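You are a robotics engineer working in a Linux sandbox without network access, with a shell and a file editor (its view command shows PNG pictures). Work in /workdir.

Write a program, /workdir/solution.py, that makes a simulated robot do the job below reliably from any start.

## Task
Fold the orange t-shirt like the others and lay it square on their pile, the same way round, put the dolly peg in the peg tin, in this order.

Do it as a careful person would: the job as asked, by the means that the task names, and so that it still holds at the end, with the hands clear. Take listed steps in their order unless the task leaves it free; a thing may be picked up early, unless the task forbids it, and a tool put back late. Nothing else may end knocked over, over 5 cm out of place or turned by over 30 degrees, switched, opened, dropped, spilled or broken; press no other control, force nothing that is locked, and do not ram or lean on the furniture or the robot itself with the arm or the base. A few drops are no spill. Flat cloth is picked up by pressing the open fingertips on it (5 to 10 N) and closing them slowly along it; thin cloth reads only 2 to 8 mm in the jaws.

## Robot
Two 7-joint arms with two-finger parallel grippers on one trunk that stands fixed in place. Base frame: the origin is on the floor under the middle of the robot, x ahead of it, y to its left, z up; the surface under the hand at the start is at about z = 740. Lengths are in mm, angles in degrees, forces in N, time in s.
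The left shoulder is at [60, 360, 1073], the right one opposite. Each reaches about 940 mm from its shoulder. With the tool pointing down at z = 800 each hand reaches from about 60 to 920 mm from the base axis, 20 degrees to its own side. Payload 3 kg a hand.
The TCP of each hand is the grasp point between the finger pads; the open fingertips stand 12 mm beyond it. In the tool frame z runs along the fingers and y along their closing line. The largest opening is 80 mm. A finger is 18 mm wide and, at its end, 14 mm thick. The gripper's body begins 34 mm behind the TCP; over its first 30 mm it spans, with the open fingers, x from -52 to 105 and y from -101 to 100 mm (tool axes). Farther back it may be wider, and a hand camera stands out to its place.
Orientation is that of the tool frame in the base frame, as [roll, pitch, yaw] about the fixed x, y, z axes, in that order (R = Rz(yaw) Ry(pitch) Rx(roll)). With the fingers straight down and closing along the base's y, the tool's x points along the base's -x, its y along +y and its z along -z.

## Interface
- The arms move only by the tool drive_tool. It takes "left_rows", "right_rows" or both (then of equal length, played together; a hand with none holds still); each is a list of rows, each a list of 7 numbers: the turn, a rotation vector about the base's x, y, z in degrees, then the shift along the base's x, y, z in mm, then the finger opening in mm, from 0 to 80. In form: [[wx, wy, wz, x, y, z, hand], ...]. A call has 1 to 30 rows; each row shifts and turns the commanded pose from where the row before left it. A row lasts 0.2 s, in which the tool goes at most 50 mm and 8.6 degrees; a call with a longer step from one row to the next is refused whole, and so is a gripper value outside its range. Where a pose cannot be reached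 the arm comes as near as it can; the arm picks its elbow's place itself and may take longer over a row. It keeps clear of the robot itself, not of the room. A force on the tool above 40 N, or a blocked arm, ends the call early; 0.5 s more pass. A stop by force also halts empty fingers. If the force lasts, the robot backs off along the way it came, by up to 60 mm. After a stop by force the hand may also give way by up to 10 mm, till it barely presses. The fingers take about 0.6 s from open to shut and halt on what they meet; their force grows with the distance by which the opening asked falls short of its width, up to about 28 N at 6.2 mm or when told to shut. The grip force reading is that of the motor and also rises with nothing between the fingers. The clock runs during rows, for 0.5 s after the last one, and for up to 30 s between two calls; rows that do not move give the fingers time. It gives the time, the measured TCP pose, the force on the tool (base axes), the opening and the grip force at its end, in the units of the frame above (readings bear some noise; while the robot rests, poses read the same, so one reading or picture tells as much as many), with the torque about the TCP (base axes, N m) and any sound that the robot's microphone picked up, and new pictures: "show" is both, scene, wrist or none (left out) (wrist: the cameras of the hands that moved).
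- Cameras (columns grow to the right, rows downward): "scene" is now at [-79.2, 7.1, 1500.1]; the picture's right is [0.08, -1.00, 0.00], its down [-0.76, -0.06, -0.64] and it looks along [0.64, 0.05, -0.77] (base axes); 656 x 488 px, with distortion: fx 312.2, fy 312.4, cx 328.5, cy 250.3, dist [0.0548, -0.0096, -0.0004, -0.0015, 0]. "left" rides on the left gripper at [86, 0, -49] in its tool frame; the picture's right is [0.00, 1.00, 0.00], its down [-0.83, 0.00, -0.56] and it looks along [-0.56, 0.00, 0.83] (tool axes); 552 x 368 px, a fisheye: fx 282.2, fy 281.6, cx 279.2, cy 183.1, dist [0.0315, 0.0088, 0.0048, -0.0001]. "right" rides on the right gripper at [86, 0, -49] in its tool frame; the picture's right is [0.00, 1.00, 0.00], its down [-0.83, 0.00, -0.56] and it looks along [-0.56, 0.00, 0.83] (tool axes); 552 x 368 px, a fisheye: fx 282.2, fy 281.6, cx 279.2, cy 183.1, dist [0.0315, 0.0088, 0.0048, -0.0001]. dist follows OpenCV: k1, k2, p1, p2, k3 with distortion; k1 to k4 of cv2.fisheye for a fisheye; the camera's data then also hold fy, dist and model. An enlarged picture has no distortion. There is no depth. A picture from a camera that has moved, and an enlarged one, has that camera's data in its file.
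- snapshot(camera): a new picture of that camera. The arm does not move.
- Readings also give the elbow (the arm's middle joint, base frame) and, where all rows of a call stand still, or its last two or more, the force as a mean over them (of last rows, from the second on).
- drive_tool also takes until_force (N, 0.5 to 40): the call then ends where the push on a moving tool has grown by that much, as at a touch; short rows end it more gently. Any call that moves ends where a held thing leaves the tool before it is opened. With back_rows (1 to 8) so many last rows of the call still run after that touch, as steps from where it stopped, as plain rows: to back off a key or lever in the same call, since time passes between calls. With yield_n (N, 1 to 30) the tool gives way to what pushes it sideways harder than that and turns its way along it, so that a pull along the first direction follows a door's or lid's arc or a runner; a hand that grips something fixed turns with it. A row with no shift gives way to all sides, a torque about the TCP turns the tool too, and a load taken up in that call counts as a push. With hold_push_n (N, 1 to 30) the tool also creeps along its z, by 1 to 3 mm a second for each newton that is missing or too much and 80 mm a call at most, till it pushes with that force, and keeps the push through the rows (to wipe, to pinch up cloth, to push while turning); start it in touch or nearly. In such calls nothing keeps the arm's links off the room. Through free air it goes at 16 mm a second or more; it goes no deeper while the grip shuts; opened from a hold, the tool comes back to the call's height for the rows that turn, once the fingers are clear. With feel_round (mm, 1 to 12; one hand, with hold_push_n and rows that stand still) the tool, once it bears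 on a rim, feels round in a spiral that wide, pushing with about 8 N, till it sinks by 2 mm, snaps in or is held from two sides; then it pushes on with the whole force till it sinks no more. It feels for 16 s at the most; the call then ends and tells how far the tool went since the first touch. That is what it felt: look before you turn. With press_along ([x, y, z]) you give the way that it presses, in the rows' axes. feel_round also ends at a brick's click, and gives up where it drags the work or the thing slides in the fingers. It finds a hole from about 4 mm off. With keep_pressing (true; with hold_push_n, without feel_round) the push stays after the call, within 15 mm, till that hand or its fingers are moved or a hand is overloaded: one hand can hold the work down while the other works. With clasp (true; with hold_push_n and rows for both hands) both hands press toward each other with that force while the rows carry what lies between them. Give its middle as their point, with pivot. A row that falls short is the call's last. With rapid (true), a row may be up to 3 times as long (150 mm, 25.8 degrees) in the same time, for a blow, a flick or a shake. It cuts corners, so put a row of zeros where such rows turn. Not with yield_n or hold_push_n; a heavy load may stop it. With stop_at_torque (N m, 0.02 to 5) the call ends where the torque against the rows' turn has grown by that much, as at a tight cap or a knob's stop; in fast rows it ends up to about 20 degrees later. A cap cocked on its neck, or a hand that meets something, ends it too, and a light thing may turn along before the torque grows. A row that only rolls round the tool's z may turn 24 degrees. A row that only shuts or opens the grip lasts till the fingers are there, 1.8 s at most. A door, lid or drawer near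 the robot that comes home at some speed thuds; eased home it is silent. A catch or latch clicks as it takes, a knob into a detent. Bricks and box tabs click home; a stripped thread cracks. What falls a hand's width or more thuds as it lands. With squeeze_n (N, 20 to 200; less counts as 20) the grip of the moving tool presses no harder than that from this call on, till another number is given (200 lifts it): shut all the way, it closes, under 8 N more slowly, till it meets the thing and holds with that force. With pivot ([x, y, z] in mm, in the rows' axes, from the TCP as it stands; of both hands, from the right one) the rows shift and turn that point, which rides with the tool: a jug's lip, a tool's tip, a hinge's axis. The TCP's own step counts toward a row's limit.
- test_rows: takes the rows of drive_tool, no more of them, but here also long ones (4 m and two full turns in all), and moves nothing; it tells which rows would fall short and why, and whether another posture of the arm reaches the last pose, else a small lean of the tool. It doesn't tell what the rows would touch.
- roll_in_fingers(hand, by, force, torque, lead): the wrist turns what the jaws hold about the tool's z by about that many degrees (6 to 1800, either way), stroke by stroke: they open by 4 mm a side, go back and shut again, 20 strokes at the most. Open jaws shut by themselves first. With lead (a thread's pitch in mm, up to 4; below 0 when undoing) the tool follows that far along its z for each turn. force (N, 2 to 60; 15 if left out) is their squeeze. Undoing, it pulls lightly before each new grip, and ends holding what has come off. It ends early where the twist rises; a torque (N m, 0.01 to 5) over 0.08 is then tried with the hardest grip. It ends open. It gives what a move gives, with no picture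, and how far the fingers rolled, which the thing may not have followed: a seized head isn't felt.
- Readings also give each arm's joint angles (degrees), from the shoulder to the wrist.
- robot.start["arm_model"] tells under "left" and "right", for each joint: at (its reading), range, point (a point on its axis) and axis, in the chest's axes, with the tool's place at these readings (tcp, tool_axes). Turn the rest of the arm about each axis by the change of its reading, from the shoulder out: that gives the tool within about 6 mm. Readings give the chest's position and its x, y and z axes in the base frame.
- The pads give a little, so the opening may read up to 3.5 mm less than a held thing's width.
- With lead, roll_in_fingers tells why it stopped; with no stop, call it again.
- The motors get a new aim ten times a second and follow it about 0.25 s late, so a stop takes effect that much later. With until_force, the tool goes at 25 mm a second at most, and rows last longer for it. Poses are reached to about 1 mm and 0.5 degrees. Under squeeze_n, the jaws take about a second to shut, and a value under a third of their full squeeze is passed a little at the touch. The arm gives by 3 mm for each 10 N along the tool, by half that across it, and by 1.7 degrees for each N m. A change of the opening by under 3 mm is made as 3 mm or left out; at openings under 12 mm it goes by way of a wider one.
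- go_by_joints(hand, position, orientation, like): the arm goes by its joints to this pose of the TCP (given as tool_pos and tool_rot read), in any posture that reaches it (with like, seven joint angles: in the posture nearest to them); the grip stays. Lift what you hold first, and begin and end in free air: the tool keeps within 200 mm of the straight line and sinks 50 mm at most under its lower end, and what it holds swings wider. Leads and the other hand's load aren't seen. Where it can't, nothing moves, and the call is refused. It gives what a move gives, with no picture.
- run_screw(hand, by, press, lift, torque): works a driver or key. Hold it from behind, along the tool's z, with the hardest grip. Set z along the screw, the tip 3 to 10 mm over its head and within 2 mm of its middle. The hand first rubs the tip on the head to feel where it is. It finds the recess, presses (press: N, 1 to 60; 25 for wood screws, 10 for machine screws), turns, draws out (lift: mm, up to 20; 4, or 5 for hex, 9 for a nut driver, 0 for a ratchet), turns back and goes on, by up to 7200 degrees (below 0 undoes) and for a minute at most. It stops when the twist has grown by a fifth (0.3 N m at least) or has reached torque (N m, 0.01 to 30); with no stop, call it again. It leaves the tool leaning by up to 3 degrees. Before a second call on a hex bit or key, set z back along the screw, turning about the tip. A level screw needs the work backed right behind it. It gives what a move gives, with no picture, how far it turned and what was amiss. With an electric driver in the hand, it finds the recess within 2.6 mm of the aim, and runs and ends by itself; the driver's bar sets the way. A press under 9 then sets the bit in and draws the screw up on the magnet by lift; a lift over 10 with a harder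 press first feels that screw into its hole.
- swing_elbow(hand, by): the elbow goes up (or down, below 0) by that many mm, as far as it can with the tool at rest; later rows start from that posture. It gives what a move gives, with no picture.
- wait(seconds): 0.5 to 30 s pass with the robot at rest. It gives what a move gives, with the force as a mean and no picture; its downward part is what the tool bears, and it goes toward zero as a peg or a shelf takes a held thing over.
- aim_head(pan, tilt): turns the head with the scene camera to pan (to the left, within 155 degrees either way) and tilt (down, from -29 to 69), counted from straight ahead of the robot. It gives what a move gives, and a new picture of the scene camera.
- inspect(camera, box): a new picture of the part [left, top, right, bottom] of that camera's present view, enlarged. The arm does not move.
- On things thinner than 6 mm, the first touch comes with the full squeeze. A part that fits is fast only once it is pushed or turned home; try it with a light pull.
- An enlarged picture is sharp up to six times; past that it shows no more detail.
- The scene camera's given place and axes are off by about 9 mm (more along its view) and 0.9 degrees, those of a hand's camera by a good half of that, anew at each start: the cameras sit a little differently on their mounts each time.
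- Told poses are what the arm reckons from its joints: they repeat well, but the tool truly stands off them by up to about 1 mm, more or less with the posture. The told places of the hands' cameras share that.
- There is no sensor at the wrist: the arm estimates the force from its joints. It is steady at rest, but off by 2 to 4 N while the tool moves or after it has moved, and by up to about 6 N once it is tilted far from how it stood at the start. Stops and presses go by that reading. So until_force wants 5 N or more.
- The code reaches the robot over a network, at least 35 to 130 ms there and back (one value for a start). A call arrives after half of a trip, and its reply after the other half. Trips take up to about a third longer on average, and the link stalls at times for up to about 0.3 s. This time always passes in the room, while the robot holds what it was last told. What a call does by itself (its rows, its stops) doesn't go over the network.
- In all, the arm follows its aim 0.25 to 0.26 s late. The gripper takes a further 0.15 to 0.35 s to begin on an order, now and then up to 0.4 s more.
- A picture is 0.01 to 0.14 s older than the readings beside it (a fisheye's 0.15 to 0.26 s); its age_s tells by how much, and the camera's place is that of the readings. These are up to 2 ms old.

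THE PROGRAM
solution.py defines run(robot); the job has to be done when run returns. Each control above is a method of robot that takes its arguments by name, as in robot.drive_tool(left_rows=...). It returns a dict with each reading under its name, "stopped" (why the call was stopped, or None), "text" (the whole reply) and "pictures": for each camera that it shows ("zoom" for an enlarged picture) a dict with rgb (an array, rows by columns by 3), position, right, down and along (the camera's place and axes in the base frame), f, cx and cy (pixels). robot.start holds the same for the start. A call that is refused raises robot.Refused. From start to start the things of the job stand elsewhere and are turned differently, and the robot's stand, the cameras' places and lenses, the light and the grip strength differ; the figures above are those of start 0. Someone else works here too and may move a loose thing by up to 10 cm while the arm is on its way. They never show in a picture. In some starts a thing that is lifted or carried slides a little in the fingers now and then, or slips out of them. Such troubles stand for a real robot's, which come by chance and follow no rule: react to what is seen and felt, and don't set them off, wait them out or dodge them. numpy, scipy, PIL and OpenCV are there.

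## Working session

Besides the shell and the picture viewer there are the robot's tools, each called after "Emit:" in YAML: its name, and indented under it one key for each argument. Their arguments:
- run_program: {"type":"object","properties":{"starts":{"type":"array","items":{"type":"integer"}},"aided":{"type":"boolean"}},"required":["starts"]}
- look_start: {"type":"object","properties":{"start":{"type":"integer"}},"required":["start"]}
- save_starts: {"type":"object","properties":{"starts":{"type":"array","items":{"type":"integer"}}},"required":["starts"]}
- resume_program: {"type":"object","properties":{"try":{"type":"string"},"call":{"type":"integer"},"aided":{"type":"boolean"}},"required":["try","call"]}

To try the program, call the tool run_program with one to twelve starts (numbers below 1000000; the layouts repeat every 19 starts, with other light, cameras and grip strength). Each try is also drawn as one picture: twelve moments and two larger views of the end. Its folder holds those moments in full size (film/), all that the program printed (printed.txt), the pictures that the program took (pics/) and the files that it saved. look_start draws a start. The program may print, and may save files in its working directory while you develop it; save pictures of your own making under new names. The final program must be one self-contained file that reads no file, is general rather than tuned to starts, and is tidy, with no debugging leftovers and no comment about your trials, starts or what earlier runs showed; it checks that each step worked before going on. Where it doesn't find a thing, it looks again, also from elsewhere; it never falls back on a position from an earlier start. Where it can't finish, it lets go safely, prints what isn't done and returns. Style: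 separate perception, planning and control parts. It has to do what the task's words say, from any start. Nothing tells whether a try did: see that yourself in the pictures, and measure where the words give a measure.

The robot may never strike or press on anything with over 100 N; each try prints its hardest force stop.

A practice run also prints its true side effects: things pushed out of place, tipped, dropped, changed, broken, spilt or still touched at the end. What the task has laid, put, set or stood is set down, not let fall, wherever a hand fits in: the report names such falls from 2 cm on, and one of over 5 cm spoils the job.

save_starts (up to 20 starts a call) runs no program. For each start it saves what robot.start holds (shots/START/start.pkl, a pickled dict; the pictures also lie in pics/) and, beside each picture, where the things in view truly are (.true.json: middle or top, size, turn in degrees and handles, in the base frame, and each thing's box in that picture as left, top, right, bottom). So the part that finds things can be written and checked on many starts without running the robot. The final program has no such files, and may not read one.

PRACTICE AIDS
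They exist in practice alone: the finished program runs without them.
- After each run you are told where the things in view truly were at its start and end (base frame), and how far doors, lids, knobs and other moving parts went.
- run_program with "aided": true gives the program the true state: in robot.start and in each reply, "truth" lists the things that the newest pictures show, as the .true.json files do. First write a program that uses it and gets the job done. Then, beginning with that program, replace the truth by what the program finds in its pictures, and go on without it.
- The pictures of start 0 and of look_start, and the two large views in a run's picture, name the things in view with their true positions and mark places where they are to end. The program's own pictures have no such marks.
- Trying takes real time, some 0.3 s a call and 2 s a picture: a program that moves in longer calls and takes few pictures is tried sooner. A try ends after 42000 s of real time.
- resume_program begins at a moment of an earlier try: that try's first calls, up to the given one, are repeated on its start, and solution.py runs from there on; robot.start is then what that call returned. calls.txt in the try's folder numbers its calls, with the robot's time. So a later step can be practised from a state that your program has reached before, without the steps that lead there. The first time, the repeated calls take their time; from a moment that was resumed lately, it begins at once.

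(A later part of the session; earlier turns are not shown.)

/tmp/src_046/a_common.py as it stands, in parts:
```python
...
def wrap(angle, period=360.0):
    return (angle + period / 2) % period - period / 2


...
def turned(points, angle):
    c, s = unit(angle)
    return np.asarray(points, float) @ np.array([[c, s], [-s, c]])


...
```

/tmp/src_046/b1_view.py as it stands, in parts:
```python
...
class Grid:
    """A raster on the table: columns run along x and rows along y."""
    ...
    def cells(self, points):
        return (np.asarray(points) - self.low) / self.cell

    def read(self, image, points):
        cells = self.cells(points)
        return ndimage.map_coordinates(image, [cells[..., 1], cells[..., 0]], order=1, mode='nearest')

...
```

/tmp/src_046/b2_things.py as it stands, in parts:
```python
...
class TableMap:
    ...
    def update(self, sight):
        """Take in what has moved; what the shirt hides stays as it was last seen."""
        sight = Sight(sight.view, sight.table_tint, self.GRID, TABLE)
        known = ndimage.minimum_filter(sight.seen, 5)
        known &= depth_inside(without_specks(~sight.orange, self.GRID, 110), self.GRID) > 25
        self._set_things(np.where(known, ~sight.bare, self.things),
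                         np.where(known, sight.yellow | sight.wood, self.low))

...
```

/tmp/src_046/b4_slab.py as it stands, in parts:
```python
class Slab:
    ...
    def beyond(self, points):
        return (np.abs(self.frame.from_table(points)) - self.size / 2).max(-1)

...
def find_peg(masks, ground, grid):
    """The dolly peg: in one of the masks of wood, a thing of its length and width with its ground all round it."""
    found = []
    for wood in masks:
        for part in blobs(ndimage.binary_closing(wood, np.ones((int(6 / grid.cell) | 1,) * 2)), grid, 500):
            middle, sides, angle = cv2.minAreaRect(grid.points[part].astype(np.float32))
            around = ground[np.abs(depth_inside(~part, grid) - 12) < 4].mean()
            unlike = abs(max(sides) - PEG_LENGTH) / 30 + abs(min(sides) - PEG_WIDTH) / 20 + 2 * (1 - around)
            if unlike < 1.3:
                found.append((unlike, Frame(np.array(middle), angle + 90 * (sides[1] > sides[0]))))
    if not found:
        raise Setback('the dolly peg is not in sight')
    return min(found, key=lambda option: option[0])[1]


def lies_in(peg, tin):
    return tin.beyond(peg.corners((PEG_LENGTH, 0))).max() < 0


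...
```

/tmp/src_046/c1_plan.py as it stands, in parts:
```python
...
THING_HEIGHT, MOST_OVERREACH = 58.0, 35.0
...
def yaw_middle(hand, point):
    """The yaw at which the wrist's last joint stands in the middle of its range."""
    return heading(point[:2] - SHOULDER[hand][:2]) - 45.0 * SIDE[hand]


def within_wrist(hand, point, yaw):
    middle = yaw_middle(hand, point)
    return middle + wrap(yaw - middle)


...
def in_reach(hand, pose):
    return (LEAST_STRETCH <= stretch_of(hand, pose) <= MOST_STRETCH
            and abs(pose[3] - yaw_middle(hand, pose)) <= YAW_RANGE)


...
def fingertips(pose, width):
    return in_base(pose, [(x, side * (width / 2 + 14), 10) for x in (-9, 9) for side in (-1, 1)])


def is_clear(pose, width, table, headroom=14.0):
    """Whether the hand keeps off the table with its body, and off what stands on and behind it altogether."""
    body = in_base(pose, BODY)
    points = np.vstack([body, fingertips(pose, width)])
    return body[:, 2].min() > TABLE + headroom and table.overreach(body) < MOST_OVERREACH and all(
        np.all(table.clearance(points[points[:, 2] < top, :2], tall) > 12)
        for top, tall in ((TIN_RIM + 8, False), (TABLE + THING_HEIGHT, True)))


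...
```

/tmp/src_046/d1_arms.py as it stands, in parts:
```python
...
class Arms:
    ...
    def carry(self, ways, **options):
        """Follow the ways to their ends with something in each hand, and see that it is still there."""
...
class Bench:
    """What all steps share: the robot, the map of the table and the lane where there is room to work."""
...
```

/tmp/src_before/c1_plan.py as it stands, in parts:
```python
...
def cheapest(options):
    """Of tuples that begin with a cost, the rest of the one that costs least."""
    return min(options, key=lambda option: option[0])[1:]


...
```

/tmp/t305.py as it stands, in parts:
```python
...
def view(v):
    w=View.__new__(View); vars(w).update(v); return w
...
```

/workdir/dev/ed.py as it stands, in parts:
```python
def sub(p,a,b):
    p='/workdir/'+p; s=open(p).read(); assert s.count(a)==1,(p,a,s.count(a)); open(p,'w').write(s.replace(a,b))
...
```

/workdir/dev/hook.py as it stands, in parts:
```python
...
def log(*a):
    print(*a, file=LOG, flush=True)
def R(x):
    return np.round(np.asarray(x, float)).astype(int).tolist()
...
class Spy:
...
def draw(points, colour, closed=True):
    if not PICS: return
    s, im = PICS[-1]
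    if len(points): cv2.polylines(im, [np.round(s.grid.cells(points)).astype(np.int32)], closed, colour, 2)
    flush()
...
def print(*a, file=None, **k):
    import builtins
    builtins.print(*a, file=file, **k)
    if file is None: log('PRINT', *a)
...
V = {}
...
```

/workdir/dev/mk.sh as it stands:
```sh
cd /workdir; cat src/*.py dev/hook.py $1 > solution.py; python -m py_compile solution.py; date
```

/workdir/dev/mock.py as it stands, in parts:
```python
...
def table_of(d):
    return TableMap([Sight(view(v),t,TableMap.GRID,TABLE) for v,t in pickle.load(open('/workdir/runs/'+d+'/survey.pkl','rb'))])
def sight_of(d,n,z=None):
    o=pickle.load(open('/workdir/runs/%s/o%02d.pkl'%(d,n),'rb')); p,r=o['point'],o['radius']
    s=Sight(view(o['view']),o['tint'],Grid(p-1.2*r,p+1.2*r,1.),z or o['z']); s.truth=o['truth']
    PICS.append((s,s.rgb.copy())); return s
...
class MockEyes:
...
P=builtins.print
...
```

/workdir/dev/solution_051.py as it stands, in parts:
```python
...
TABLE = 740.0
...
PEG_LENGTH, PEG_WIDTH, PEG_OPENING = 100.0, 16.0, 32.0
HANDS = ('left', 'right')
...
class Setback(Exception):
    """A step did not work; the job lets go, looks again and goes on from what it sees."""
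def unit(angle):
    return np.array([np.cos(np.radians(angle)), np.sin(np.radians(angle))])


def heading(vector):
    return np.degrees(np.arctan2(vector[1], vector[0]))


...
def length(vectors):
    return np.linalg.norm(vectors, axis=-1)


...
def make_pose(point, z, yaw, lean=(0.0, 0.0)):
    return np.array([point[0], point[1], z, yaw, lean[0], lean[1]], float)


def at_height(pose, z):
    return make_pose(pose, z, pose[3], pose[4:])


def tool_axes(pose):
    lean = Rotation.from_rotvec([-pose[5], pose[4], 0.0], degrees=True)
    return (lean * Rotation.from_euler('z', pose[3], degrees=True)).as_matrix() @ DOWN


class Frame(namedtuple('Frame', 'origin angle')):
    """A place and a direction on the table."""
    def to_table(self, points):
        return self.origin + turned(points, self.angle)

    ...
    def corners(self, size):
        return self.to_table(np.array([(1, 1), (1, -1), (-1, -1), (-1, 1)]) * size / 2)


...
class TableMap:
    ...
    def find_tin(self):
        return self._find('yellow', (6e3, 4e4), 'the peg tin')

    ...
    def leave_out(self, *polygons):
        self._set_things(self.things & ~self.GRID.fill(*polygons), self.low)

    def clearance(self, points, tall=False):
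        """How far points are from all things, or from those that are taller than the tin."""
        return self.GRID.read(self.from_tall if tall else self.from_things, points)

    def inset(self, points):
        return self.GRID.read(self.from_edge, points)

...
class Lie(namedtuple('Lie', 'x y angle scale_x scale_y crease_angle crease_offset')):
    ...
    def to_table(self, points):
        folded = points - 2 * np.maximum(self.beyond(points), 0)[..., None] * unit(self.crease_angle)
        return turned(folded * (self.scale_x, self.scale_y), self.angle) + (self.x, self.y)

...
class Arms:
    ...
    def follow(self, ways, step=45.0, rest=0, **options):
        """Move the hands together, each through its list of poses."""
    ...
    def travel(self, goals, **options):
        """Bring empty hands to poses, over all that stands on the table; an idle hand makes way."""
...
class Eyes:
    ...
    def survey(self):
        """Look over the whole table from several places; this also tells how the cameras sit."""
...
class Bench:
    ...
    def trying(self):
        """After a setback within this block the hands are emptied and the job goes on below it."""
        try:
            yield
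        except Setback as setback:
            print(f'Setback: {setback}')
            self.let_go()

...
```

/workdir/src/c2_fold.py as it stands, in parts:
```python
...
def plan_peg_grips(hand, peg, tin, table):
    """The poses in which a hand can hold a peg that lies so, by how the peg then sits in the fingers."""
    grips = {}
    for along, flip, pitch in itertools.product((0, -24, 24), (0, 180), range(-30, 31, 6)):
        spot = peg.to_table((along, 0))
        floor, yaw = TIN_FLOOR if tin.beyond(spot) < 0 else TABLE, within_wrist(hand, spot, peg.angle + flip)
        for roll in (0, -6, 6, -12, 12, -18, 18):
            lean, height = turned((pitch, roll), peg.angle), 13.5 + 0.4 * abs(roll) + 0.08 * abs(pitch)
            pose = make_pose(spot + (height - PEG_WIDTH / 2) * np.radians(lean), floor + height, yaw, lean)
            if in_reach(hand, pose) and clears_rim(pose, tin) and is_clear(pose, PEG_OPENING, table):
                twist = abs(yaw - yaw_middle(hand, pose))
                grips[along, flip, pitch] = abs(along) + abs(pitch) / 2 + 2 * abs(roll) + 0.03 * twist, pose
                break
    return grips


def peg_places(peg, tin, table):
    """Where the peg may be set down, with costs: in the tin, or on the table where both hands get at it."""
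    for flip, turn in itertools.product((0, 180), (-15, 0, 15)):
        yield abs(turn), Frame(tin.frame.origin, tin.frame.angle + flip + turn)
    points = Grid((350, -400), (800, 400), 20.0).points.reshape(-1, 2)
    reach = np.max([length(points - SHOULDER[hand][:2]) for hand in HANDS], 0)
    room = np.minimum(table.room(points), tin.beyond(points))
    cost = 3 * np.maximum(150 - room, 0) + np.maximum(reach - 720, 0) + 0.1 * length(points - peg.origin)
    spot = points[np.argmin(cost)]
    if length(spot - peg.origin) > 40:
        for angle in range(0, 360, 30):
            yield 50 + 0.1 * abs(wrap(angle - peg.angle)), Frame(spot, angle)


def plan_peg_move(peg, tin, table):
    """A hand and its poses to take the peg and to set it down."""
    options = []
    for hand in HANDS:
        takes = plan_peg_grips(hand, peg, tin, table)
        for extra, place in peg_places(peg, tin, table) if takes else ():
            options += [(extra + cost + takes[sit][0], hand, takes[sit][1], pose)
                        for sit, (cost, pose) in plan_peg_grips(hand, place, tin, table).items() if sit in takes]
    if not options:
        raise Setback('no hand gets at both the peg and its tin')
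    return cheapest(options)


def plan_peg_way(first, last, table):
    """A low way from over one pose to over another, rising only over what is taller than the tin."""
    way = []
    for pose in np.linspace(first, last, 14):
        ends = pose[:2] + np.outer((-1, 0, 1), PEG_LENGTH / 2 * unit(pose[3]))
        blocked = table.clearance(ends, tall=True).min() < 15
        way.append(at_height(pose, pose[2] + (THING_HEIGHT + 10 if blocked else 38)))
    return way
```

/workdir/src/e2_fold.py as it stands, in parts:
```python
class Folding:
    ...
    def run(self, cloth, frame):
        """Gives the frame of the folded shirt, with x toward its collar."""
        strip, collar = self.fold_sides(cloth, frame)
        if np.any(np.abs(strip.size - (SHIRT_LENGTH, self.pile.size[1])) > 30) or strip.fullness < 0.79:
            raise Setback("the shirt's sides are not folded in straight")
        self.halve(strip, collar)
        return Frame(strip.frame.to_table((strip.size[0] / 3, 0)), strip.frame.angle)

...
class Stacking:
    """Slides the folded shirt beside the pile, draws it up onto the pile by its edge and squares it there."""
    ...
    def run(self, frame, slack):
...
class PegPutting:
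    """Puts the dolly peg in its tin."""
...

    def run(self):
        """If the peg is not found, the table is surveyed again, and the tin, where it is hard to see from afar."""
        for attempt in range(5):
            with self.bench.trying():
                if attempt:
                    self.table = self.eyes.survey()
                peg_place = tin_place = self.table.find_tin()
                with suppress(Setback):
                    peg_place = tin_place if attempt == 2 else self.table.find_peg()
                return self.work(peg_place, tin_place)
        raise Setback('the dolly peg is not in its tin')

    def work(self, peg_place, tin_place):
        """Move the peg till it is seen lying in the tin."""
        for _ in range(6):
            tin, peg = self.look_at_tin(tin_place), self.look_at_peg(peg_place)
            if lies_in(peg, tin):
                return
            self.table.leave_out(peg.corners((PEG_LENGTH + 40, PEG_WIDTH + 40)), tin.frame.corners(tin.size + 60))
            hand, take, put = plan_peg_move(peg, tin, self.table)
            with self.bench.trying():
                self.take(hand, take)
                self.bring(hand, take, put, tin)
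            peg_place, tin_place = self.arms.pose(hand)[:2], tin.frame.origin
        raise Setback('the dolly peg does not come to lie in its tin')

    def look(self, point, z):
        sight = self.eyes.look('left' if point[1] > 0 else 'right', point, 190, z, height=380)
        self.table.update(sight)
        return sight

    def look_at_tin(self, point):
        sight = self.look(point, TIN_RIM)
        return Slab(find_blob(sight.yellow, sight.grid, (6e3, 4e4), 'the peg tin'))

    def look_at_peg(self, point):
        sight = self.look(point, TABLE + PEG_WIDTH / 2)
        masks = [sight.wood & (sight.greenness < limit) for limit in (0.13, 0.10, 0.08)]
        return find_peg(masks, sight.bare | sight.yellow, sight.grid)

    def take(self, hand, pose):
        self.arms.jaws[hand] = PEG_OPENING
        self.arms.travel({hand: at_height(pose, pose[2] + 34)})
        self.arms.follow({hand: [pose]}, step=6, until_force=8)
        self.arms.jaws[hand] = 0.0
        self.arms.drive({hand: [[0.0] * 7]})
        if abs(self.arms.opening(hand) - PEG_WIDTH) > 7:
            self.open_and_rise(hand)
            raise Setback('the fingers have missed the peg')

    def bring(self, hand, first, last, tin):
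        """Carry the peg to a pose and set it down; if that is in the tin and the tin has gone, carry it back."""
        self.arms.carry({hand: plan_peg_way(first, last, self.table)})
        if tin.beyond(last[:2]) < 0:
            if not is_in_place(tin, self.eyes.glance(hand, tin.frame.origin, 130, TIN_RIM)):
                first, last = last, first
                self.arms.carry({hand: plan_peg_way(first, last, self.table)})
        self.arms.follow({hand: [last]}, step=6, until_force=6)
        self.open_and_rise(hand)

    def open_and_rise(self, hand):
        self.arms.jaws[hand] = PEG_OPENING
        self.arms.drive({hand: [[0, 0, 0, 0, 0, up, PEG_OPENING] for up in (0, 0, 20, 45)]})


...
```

View /workdir/pics/a.png

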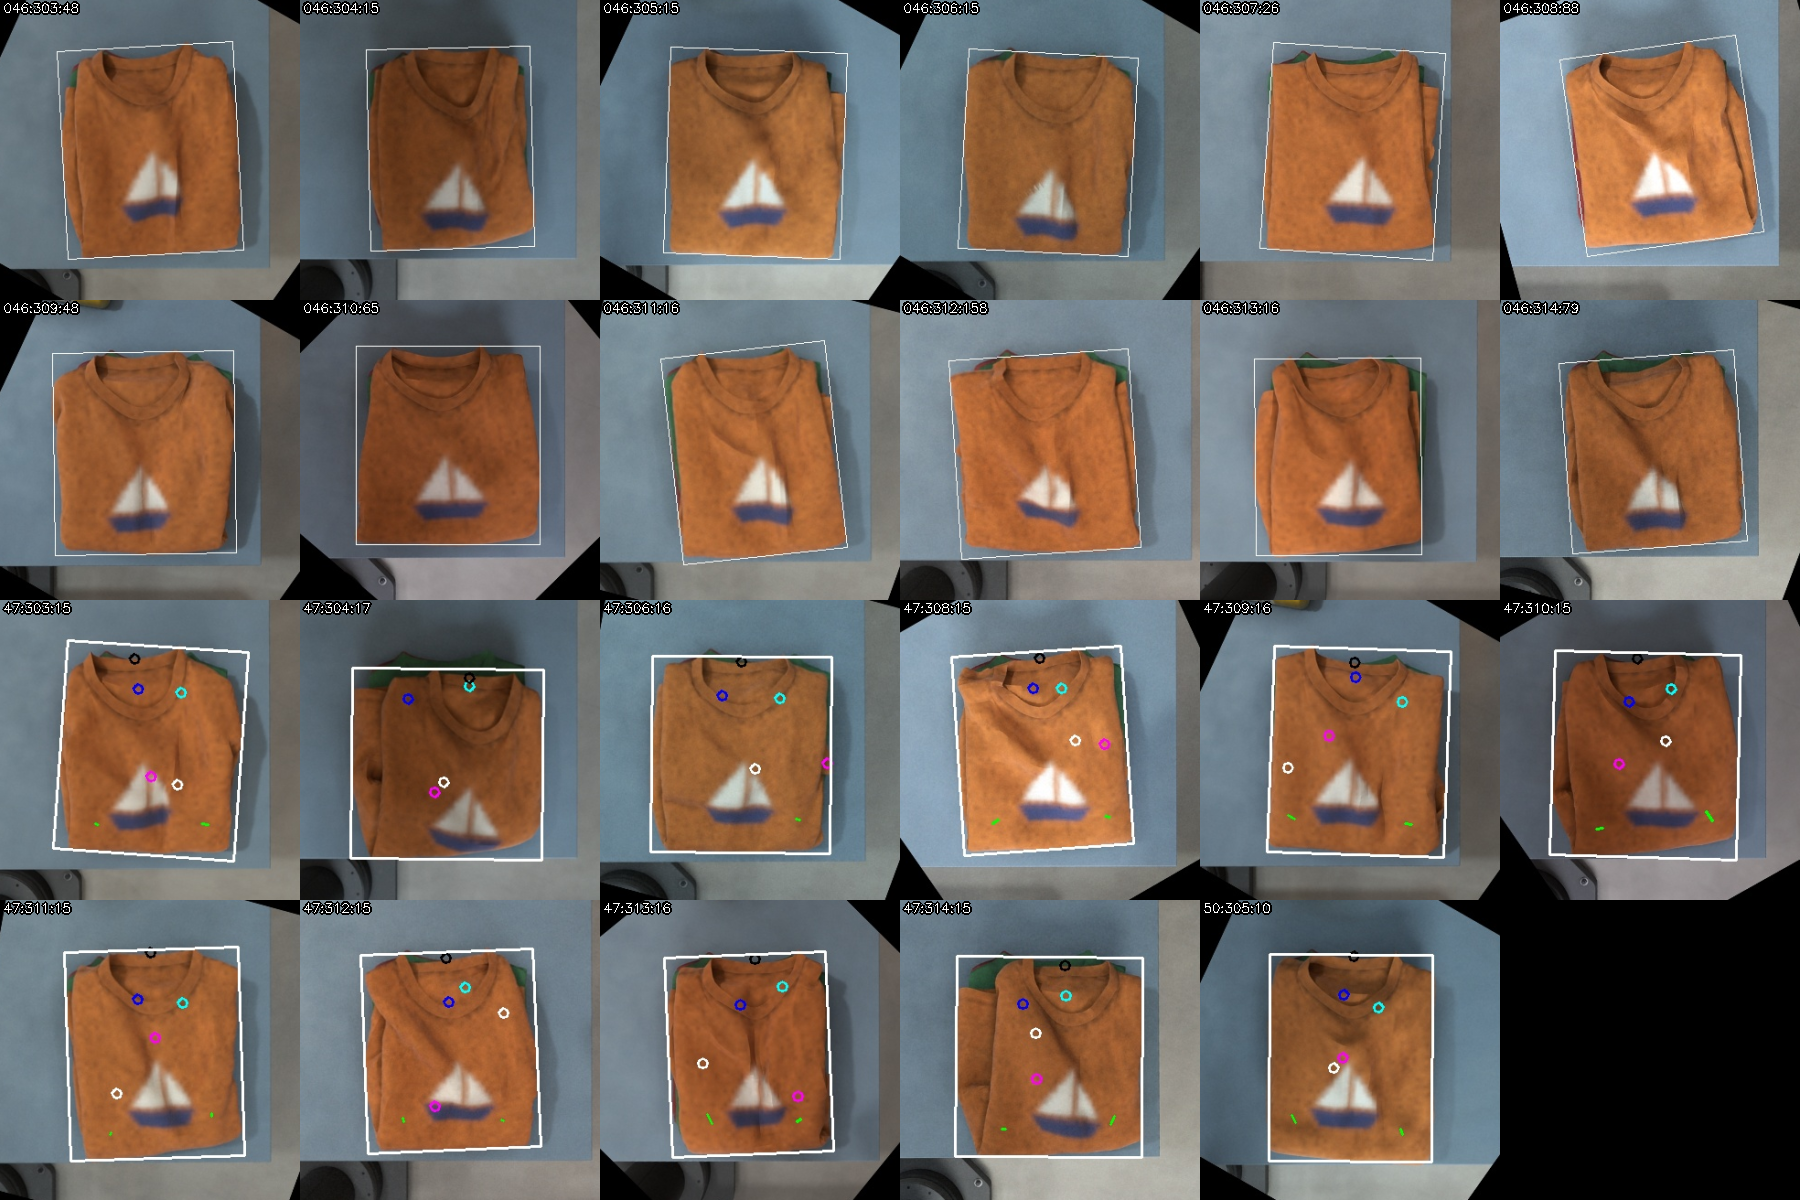

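```bash
cd /workdir && cp -r src /tmp/src_051 && python - <<'E'
exec(open('dev/ed.py').read())
sub('src/c1_plan.py',"def is_clear(pose, width, table, headroom=14.0):","def is_clear(pose, width, table, headroom=14.0, margin=12.0):")
sub('src/c1_plan.py',"top, :2], tall) > 12)","top, :2], tall) > margin)")
sub('src/b4_slab.py',"/ 20 + 2 * (1 - around)","/ 20 + 3 * max(0.8 - around, 0)")
s=open('src/c2_fold.py').read()
i=s.index('def plan_peg_move')
s=s[:i]+'''def plan_peg_move(peg, tin, table):
    """A hand and its poses to take the peg and to set it down; or None."""
    options = []
    for hand in HANDS:
        takes = plan_peg_grips(hand, peg, tin, table)
        for extra, place in peg_places(peg, tin, table) if takes else ():
            options += [(extra + cost + takes[sit][0], hand, takes[sit][1], pose)
                        for sit, (cost, pose) in plan_peg_grips(hand, place, tin, table).items() if sit in takes]
    return cheapest(options) if options else None


def plan_peg_shove(peg, tin, table):
    """A hand and its first and last poses to push the peg by an end, out from beside what keeps the fingers off it."""
    options = []
    for end, turn, aside in itertools.product((0, 180), range(-24, 25, 8), (4, -4, 9, -9)):
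        line = Frame(peg.origin - PEG_LENGTH / 2 * unit(peg.angle + end), peg.angle + end + turn)
        away = line.angle + np.copysign(90, aside)
        ahead = np.minimum(room_for_peg(line.to_table(np.linspace((90, 0), (210, 0), 5)), tin, table), 60).mean()
        for hand, flip, lean in itertools.product(HANDS, (0, 180), (20, 15, 6)):
            yaw = within_wrist(hand, line.origin, away + flip)
            way = [make_pose(line.to_table((along, aside)), TABLE + 17, yaw, lean * unit(away)) for along in (-28, 26, 80)]
            room = room_for_peg(np.vstack([fingertips(pose, 0.0) for pose in way])[:, :2], tin, table).min()
            if room > -6 and all(in_reach(hand, pose) and is_clear(pose, 0.0, table, margin=-6.0) for pose in way):
                options.append((abs(turn) + 2 * abs(aside) - lean / 2 - 4 * min(room, 0) - ahead, hand, way[0], way[-1]))
    if not options:
        raise Setback('no hand gets at both the peg and its tin')
    return cheapest(options)


def plan_peg_way(hand, first, last, table):
    """A low way from over one pose to over another: round what stands on the table, or else over it."""
    def ends(pose):
        return pose[:2] + np.outer((-1, 0, 1), PEG_LENGTH / 2 * unit(pose[3]))

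    def lifted(pose):
        blocked = table.clearance(ends(pose), tall=True).min() < 15
        return at_height(pose, pose[2] + (THING_HEIGHT + 10 if blocked else 38))

    def cost(pose):
        possible = in_reach(hand, pose) and is_clear(pose, PEG_WIDTH, table)
        return 3 * max(80 - table.room(ends(pose)).min(), 0) + (0 if possible else 300)

    shares, aside = np.linspace(0, 1, 14), make_pose(unit(heading(last - first) + 90), 0.0, 0.0)
    options = []
    for bend, peak in itertools.product(range(-200, 201, 25), (0.25, 0.5, 0.75)):
        way = [lifted(first + share * (last - first) + np.interp(share, (0, peak, 1), (0, bend, 0)) * aside)
               for share in shares]
        options.append((abs(bend) + sum(map(cost, way)), way))
    return cheapest(options)[0]
'''
s=s.replace('''def peg_places(peg, tin, table):''','''def room_for_peg(points, tin, table):
    return np.minimum(table.room(points), tin.beyond(points))


def peg_places(peg, tin, table):''')
s=s.replace("    room = np.minimum(table.room(points), tin.beyond(points))\n","    room = room_for_peg(points, tin, table)\n")
s=s.replace("itertools.product((0, -24, 24), (0, 180), range(-30, 31, 6))","itertools.product((0, -24, 24), (0, 180), range(-30, 31, 6))")
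open('src/c2_fold.py','w').write(s)
s=open('src/e2_fold.py').read()
i=s.index('    def run(self):\n        """If the peg'); j=s.index("    def look(self, point, z):")
s=s[:i]+'''    def run(self):
        for attempt in range(4):
            with self.bench.trying():
                if attempt:
                    self.table = self.eyes.survey()
                return self.work()
        raise Setback('the dolly peg is not in its tin')

    def work(self):
        """Move the peg till it is seen lying in the tin."""
        peg_place = tin_place = self.table.find_tin()
        with suppress(Setback):
            peg_place = self.table.find_peg()
        for _ in range(10):
            tin, peg = self.look_at_tin(tin_place), self.search(peg_place, tin_place)
            if lies_in(peg, tin):
                return
            self.table.leave_out(peg.corners((PEG_LENGTH + 40, PEG_WIDTH + 40)), tin.frame.corners(tin.size + 60))
            move = plan_peg_move(peg, tin, self.table)
            hand, first, last = move or plan_peg_shove(peg, tin, self.table)
            with self.bench.trying():
                if move:
                    self.take(hand, first)
                    self.bring(hand, first, last, tin)
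                else:
                    self.shove(hand, first, last)
            peg_place, tin_place = self.arms.pose(hand)[:2], tin.frame.origin
        raise Setback('the dolly peg does not come to lie in its tin')

    def search(self, *likely):
        """The peg as seen from right above: at one of the likely places, or else anywhere on the table."""
        others = [point for point in Grid((390, -650), (800, 600), 200.0).points.reshape(-1, 2)
                  if self.table.inset(point) > 0]
        for place in (*likely, *sorted(others, key=lambda point: length(point - likely[0]))):
            with self.bench.trying():
                peg = self.look_at_peg(place)
                return peg if length(peg.origin - place) < 70 else self.look_at_peg(peg.origin)
        raise Setback('the dolly peg is nowhere on the table')

'''+s[j:]
s=s.replace('''    def take(self, hand, pose):''','''    def shove(self, hand, first, last):
        """Bring the nearly shut fingers down along their length, push with them and draw them back up."""
        back = np.r_[-65 * tool_axes(first)[:, 2], np.zeros(3)]
        self.arms.jaws[hand] = 4.0
        self.arms.travel({hand: first + back})
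        self.arms.follow({hand: [first, last]}, step=6, until_force=8)
        self.arms.follow({hand: [self.arms.pose(hand) + back]})

    def take(self, hand, pose):''')
s=s.replace("plan_peg_way(first, last, self.table)","plan_peg_way(hand, first, last, self.table)")
open('src/e2_fold.py','w').write(s)
E
awk 'length>120 {print FILENAME": "$0}' src/*.py; cat dev/mock.py | head -40; sed -n '/^class Grid/,/^class View/p' src/b1_view.py | head -40; python - <<'E'
import json,glob
f=sorted(glob.glob('/workdir/shots/*/pics/*scene*true.json'))[0]
for t in json.load(open(f)) if isinstance(json.load(open(f)),list) else json.load(open(f)).values():
    if any(k in str(t)[:60] for k in('peg','basket')): print(t)
E
```

```text
src/c2_fold.py:             way = [make_pose(line.to_table((along, aside)), TABLE + 17, yaw, lean * unit(away)) for along in (-28, 26, 80)]
src/c2_fold.py:                 options.append((abs(turn) + 2 * abs(aside) - lean / 2 - 4 * min(room, 0) - ahead, hand, way[0], way[-1]))
import os,sys,glob,pickle
os.makedirs('/tmp/mock',exist_ok=True); os.chdir('/tmp/mock')
exec(''.join(open(f).read() for f in sorted(glob.glob('/workdir/src/*.py'))+['/workdir/dev/hook.py']))
def view(d):
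    v=View.__new__(View); v.__dict__.update(d); return v
def table_of(d):
    return TableMap([Sight(view(v),t,TableMap.GRID,TABLE) for v,t in pickle.load(open('/workdir/runs/'+d+'/survey.pkl','rb'))])
def sight_of(d,n,z=None):
    o=pickle.load(open('/workdir/runs/%s/o%02d.pkl'%(d,n),'rb')); p,r=o['point'],o['radius']
    s=Sight(view(o['view']),o['tint'],Grid(p-1.2*r,p+1.2*r,1.),z or o['z']); s.truth=o['truth']
    PICS.append((s,s.rgb.copy())); return s
class Mock:
    class Refused(Exception): pass
    def __init__(s):
        s.p={h:PARKING[h][:3].copy() for h in HANDS}; s.r={h:tool_axes(PARKING[h]) for h in HANDS}; s.w=dict.fromkeys(HANDS,80.); s.start=s.read()
    def read(s):
        d=dict(t=0,stopped=None,text='')
        for h in HANDS: d.update({h+'_tool_pos':s.p[h].tolist(),h+'_tool_rot':Rotation.from_matrix(s.r[h]).as_euler('xyz',degrees=True),h+'_opening':max(s.w[h],s.held),h+'_contact_force':[0,0,0],h+'_gripper_force':25,h+'_joint angles':[0]*7})
        return d
    held=2.4
    def drive_tool(s,**k):
        for h in HANDS:
            for row in k.get(h+'_rows',[]):
                assert length(row[:3])<=8.6 and length(row[3:6])<=50,row
                s.p[h]=s.p[h]+row[3:6]; s.r[h]=Rotation.from_rotvec(row[:3],degrees=True).as_matrix()@s.r[h]; s.w[h]=row[6]
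                if 'until_force' in k: break
        return s.read()
    def go_by_joints(s,hand,position,orientation,like):
        s.p[hand]=np.array(position); s.r[hand]=Rotation.from_euler('xyz',orientation,degrees=True).as_matrix(); return s.read()
SWING_LOG=1e9
class MockEyes:
    def __init__(s,d,ns): s.d,s.ns=d,list(ns)
    def look(s,*a,**k):
        if not s.ns: raise StopIteration
        return sight_of(s.d,s.ns.pop(0))
import builtins,re
P=builtins.print
def looks_of(d):
    out={}; n=0
    for l in open(f'/workdir/runs/{d}/log.txt'):
class Grid:
    """A raster on the table: columns run along x and rows along y."""

    def __init__(self, low, high, cell):
        self.low, self.cell = np.array(low, float), cell
        self.points = np.stack(np.meshgrid(*(np.arange(a, b, cell) for a, b in zip(low, high))), -1)

    def place(self, cells):
        return self.low + np.asarray(cells, float) * self.cell

    def cells(self, points):
        return (np.asarray(points) - self.low) / self.cell

    def read(self, image, points):
        cells = self.cells(points)
        return ndimage.map_coordinates(image, [cells[..., 1], cells[..., 0]], order=1, mode='nearest')

    def fill(self, *polygons):
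        image = np.zeros(self.points.shape[:2], np.uint8)
        for polygon in polygons:
            if len(polygon) > 2:
                cv2.fillPoly(image, [np.round(self.cells(polygon) * 16).astype(np.int32)], 1, shift=4)
        return image > 0

    def outline(self, mask):
        contours, _ = cv2.findContours(mask.astype(np.uint8), cv2.RETR_EXTERNAL, cv2.CHAIN_APPROX_NONE)
        return self.place(max(contours, key=len)[:, 0])


class View:
```

```bash
cd /workdir && python - <<'E'
exec(open('dev/ed.py').read())
sub('src/c2_fold.py',"""            yaw = within_wrist(hand, line.origin, away + flip)
            way = [make_pose(line.to_table((along, aside)), TABLE + 17, yaw, lean * unit(away)) for along in (-28, 26, 80)]
""","""            way = [make_pose(point, TABLE + 17, within_wrist(hand, line.origin, away + flip), lean * unit(away))
                   for point in line.to_table(np.linspace((-28, aside), (80, aside), 3))]
""")
sub('src/c2_fold.py',"""                options.append((abs(turn) + 2 * abs(aside) - lean / 2 - 4 * min(room, 0) - ahead, hand, way[0], way[-1]))
""","""                cost = abs(turn) + 2 * abs(aside) - lean / 2 - 4 * min(room, 0) - ahead
                options.append((cost, hand, way[0], way[-1]))
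""")
E
cat > /tmp/pg.py <<'E'
exec(open('/workdir/dev/mock.py').read())
d='../views/051_start319'
t=table_of(d)
for n in (3,5,6,16,18,20,22,23): t.update(sight_of(d,n))
class B: pass
b=B(); b.arms=None; b.table=t; b.eyes=MockEyes(d,[33,34,35,36])
p=PegPutting(b)
im=None
for k in range(2):
    tin,peg=p.look_at_tin(np.array([0,0])),p.look_at_peg(np.array([0,0]))
    t.leave_out(peg.corners((PEG_LENGTH + 40, PEG_WIDTH + 40)), tin.frame.corners(tin.size + 60))
    t0=time.time(); m=plan_peg_move(peg,tin,t); P(peg,m,time.time()-t0)
    if m:
        w=plan_peg_way(*m,t); P(np.array(w),time.time()-t0)
    else:
        P(plan_peg_shove(peg,tin,t),time.time()-t0, t.clearance(peg.to_table([(0,y) for y in range(-20,21,5)])))
E
python /tmp/pg.py
```

```text
Frame(origin=array([735.8, 167.8]), angle=67.61986541748047) ('left', array([ 737.8,  167. ,  758.3, -112.4,   11.1,   -4.6]), array([ 570. , -140. ,  753.5, -120. ,    0. ,    0. ])) 0.9293196201324463
[[ 737.8  167.   796.3 -112.4   11.1   -4.6]
 [ 735.   137.9  795.9 -113.    10.2   -4.2]
 [ 732.2  108.7  795.6 -113.6    9.4   -3.9]
 [ 729.4   79.6  795.2 -114.1    8.5   -3.5]
 [ 726.7   50.4  794.8 -114.7    7.7   -3.2]
 [ 723.9   21.3  794.5 -115.3    6.8   -2.8]
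 [ 721.1   -7.9  794.1 -115.9    6.    -2.5]
 [ 708.2  -31.5  793.7 -116.5    5.1   -2.1]
 [ 685.2  -49.6  793.3 -117.1    4.3   -1.8]
 [ 662.1  -67.7  793.  -117.7    3.4   -1.4]
 [ 639.1  -85.7  792.6 -118.2    2.6   -1.1]
 [ 616.1 -103.8  792.2 -118.8    1.7   -0.7]
 [ 593.  -121.9  791.9 -119.4    0.9   -0.4]
 [ 570.  -140.   791.5 -120.     0.     0. ]] 1.1188063621520996
Frame(origin=array([657.1, 114.9]), angle=96.34019184112549) None 0.15301251411437988
('left', array([666.8,  36.1, 757. ,  -9.7,  14.8,  -2.5]), array([684.9, 142.6, 757. ,  -9.7,  14.8,  -2.5])) 0.3124091625213623 [ 19.9  15.   10.    5.   -2.9  -7.9 -12.9 -17.9 -22.8]
```

```bash
cd /workdir && cat >> /tmp/pg.py <<'E'
s=sight_of(d,36); P(s.view.origin)
im=s.rgb.copy(); m=s.wood&(s.greenness<.13)
im2=im.copy(); im2[m]=(255,0,0)
cv2.polylines(im,[np.round(s.grid.cells(peg.corners((100,16)))).astype(np.int32)],True,(0,255,0),1)
c=t.clearance(s.grid.points); im[np.abs(c)<1]=(0,0,255)
o=np.hstack([a.transpose(1,0,2)[::-1,::-1,::-1][150:330,60:300] for a in (im,im2)])
cv2.imwrite('/workdir/pics/a.png',cv2.resize(o,None,fx=3,fy=3))
E
python /tmp/pg.py | tail -1
```

```text
[ 667.9   56.6 1122.1]
```

View /workdir/pics/a.png

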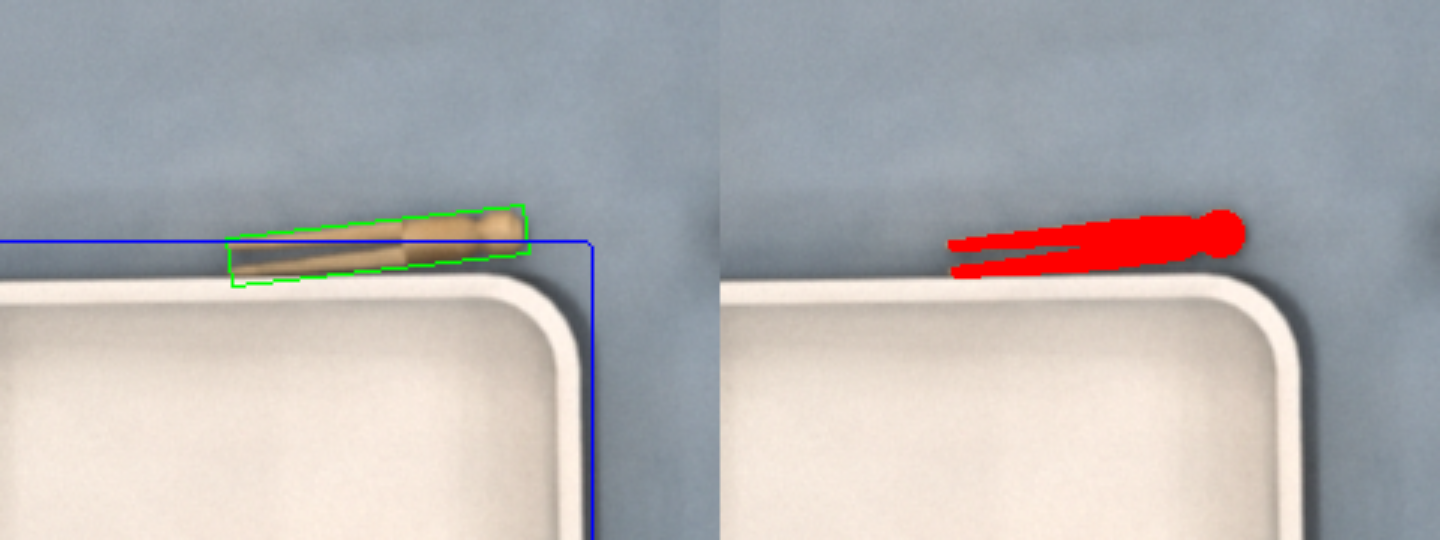

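```bash
cd /workdir && python - <<'E'
exec(open('dev/ed.py').read())
sub('src/c2_fold.py',"if room > -6 and","if room > -10 and")
sub('src/c2_fold.py',"margin=-6.0","margin=-10.0")
sub('src/c2_fold.py',"- 4 * min(room, 0) - ahead","- 4 * min(room, -3) - ahead")
E
cat > dev/t16.py <<'E'
# peg only; the peg is dropped against things on purpose
def run(robot):
    bench = Bench(Spy(robot)); arms = bench.arms
    T = {t['name']: t for t in robot.start['truth']}
    b = T['shallow laundry basket']; log(b)
    rng = np.random.default_rng(int(abs(robot.start['pictures']['scene']['position'][0]) * 100))
    st = Stacking(bench)
    basket = Frame(np.array(b['middle'][:2]), [v for k, v in b.items() if 'turn' in k][0] + 90)
    todo = {'left': rng.choice(['far', 'far', 'side']), 'right': rng.choice(['tin', 'tin', 'pile'])}
    _bring = PegPutting.bring
    def bring(self, hand, first, last, tin):
        kind = todo.pop(hand, None)
        if not kind: return _bring(self, hand, first, last, tin)
        u, turn = rng.uniform(-1, 1), rng.choice([0, 0, 8, -8, 18, -18]); g = 10 + abs(turn) * 0.87
        if kind == 'far': p, a, z = basket.to_table((125 + g, 60 * u)), basket.angle + 90, 68
        if kind == 'side': p, a, z = basket.to_table((50 * u, -120 - g)), basket.angle, 68
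        if kind == 'pile': p, a, z = st.pile.frame.to_table((40 * u, 98 + g)), st.pile.frame.angle, 60
        if kind == 'tin':
            k = min(range(4), key=lambda k: abs(wrap(tin.frame.angle + 90 * k - (90 if u < 0.3 else 170))))
            a = tin.frame.angle + 90 * k; p = tin.frame.origin + (tin.size[k % 2] / 2 + g) * unit(a); a += 90; z = 48
        a += turn; mid = yaw_middle(hand, p); yaw = mid + wrap(a - mid, 180)
        goal = make_pose(p, TABLE + z, yaw, turned(first[4:], yaw - first[3]))
        log('DROP', kind, turn, R(goal))
        arms.carry({hand: [at_height(first, TABLE + 130), at_height(goal, TABLE + 130), goal]}, rest=2)
        self.open_and_rise(hand)
        if rng.random() < 0.35: V['forget'] = True
    PegPutting.bring = bring
    _tin = PegPutting.look_at_tin
    def look_at_tin(self, point):
        if V.pop('forget', 0): raise Setback('FORGET')
        return _tin(self, point)
    PegPutting.look_at_tin = look_at_tin
    _search = PegPutting.search
    def search(self, *a):
        peg = _search(self, *a); draw(peg.corners((100, 16)), (0, 255, 0))
        log('PEGAT', R(peg.origin), R(peg.angle), [(t['name'][:22], t.get('middle')) for t in arms.robot.truth or [] if 'peg' in t['name'] or 'basket' in t['name']])
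        return peg
    PegPutting.search = search
    _shove = PegPutting.shove
    def shove(self, hand, first, last):
        log('SHOVE', hand, R(first), R(last)); draw([first[:2], last[:2]], (255, 0, 255))
        _shove(self, hand, first, last)
    PegPutting.shove = shove
    try: PegPutting(bench).run()
    except Setback as e: print('Not done', e)
E
python - <<'E'
import json,glob
f=sorted(glob.glob('/workdir/shots/*/pics/*scene*true.json'))[0]
print(open(f).read()[:1800].replace('\n','').replace('  ',''))
E
sh dev/mk.sh dev/t16.py
```

```text
{"time_s": 0.0, "things": [{"name": "orange t-shirt", "centre": [475.0, 360.0, 770.0], "corners": [[351.0, 296.0, 749.0], [512.0, 257.0, 750.0], [579.0, 419.0, 781.0], [380.0, 442.0, 754.0]], "top_z": 818.0, "own_corners": [[449.0, 379.0, 746.0], [436.0, 357.0, 746.0], [477.0, 269.0, 745.0], [394.0, 445.0, 745.0]], "lies_open": 0.25, "neck": [497.0, 403.0, 745.0], "box": [189, 232, 269, 305]}, {"name": "dolly peg", "centre": [739.0, 318.0, 748.0], "size": [100.0, 16.0, 16.0], "yaw": -33.0, "tilt": 0, "foot_top_z": [740.0, 756.0], "box": [252, 201, 275, 219]}, {"name": "peg tin", "top": [719.0, -389.0, 744.0], "size": [124.0, 94.0], "yaw": -93.0}, {"name": "shallow laundry basket", "centre": [461.0, 349.0, 765.0], "size": [235.0, 245.0, 50.0], "yaw": -97.0, "tilt": 0, "foot_top_z": [740.0, 790.0], "box": [169, 228, 281, 316]}, {"name": "yellow two-by-two brick", "centre": [366.0, 569.0, 752.0], "size": [32.0, 32.0, 23.0], "yaw": 94.0, "tilt": 0, "foot_top_z": [740.0, 763.0], "box": [132, 288, 151, 302]}, {"name": "blue two-by-two brick", "centre": [483.0, 601.0, 752.0], "size": [32.0, 32.0, 23.0], "yaw": 87.0, "tilt": 0, "foot_top_z": [740.0, 763.0], "box": [141, 255, 160, 268]}, {"name": "blue two-by-four brick", "centre":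 [364.0, 646.0, 752.0], "size": [64.0, 32.0, 23.0], "yaw": -91.0, "tilt": 0, "foot_top_z": [740.0, 763.0], "box": [98, 286, 130, 302]}, {"name": "clear blue two-by-two brick", "centre": [486.0, 664.0, 752.0], "size": [32.0, 32.0, 23.0], "yaw": -94.0, "tilt": 0, "foot_top_z": [740.0, 763.0], "box": [121, 253, 140, 266]}, {"name": "yellow two-by-two brick", "centre": [426.0, 721.0, 752.0], "size": [32.0, 32.0, 23.0], "yaw": -92.0, "tilt": 0, "foot_top_z": [740.0, 763.0], "box": [89, 267, 110, 281]}, {"name": "yellow two-by-two brick", "centre": [364.0, 7
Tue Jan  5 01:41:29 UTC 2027
```

```bash
cd /workdir && sed -i "s/b\['middle'\]\[:2\]), \[v for k, v in b.items() if 'turn' in k\]\[0\] + 90)/b['centre'][:2]), b['yaw'] + 90)/; s/t.get('middle')/t.get('centre')/; s/(125 + g, 60/(b['size'][1] \/ 2 + g, 60/; s/-120 - g/-b['size'][0] \/ 2 - g/" dev/t16.py && grep -n "basket" dev/t16.py && sh dev/mk.sh dev/t16.py
```

```text
5:    b = T['shallow laundry basket']; log(b)
8:    basket = Frame(np.array(b['centre'][:2]), b['yaw'] + 90)
15:        if kind == 'far': p, a, z = basket.to_table((b['size'][1] / 2 + g, 60 * u)), basket.angle + 90, 68
16:        if kind == 'side': p, a, z = basket.to_table((50 * u, -b['size'][0] / 2 - g)), basket.angle, 68
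36:        log('PEGAT', R(peg.origin), R(peg.angle), [(t['name'][:22], t.get('centre')) for t in arms.robot.truth or [] if 'peg' in t['name'] or 'basket' in t['name']])
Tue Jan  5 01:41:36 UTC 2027
```

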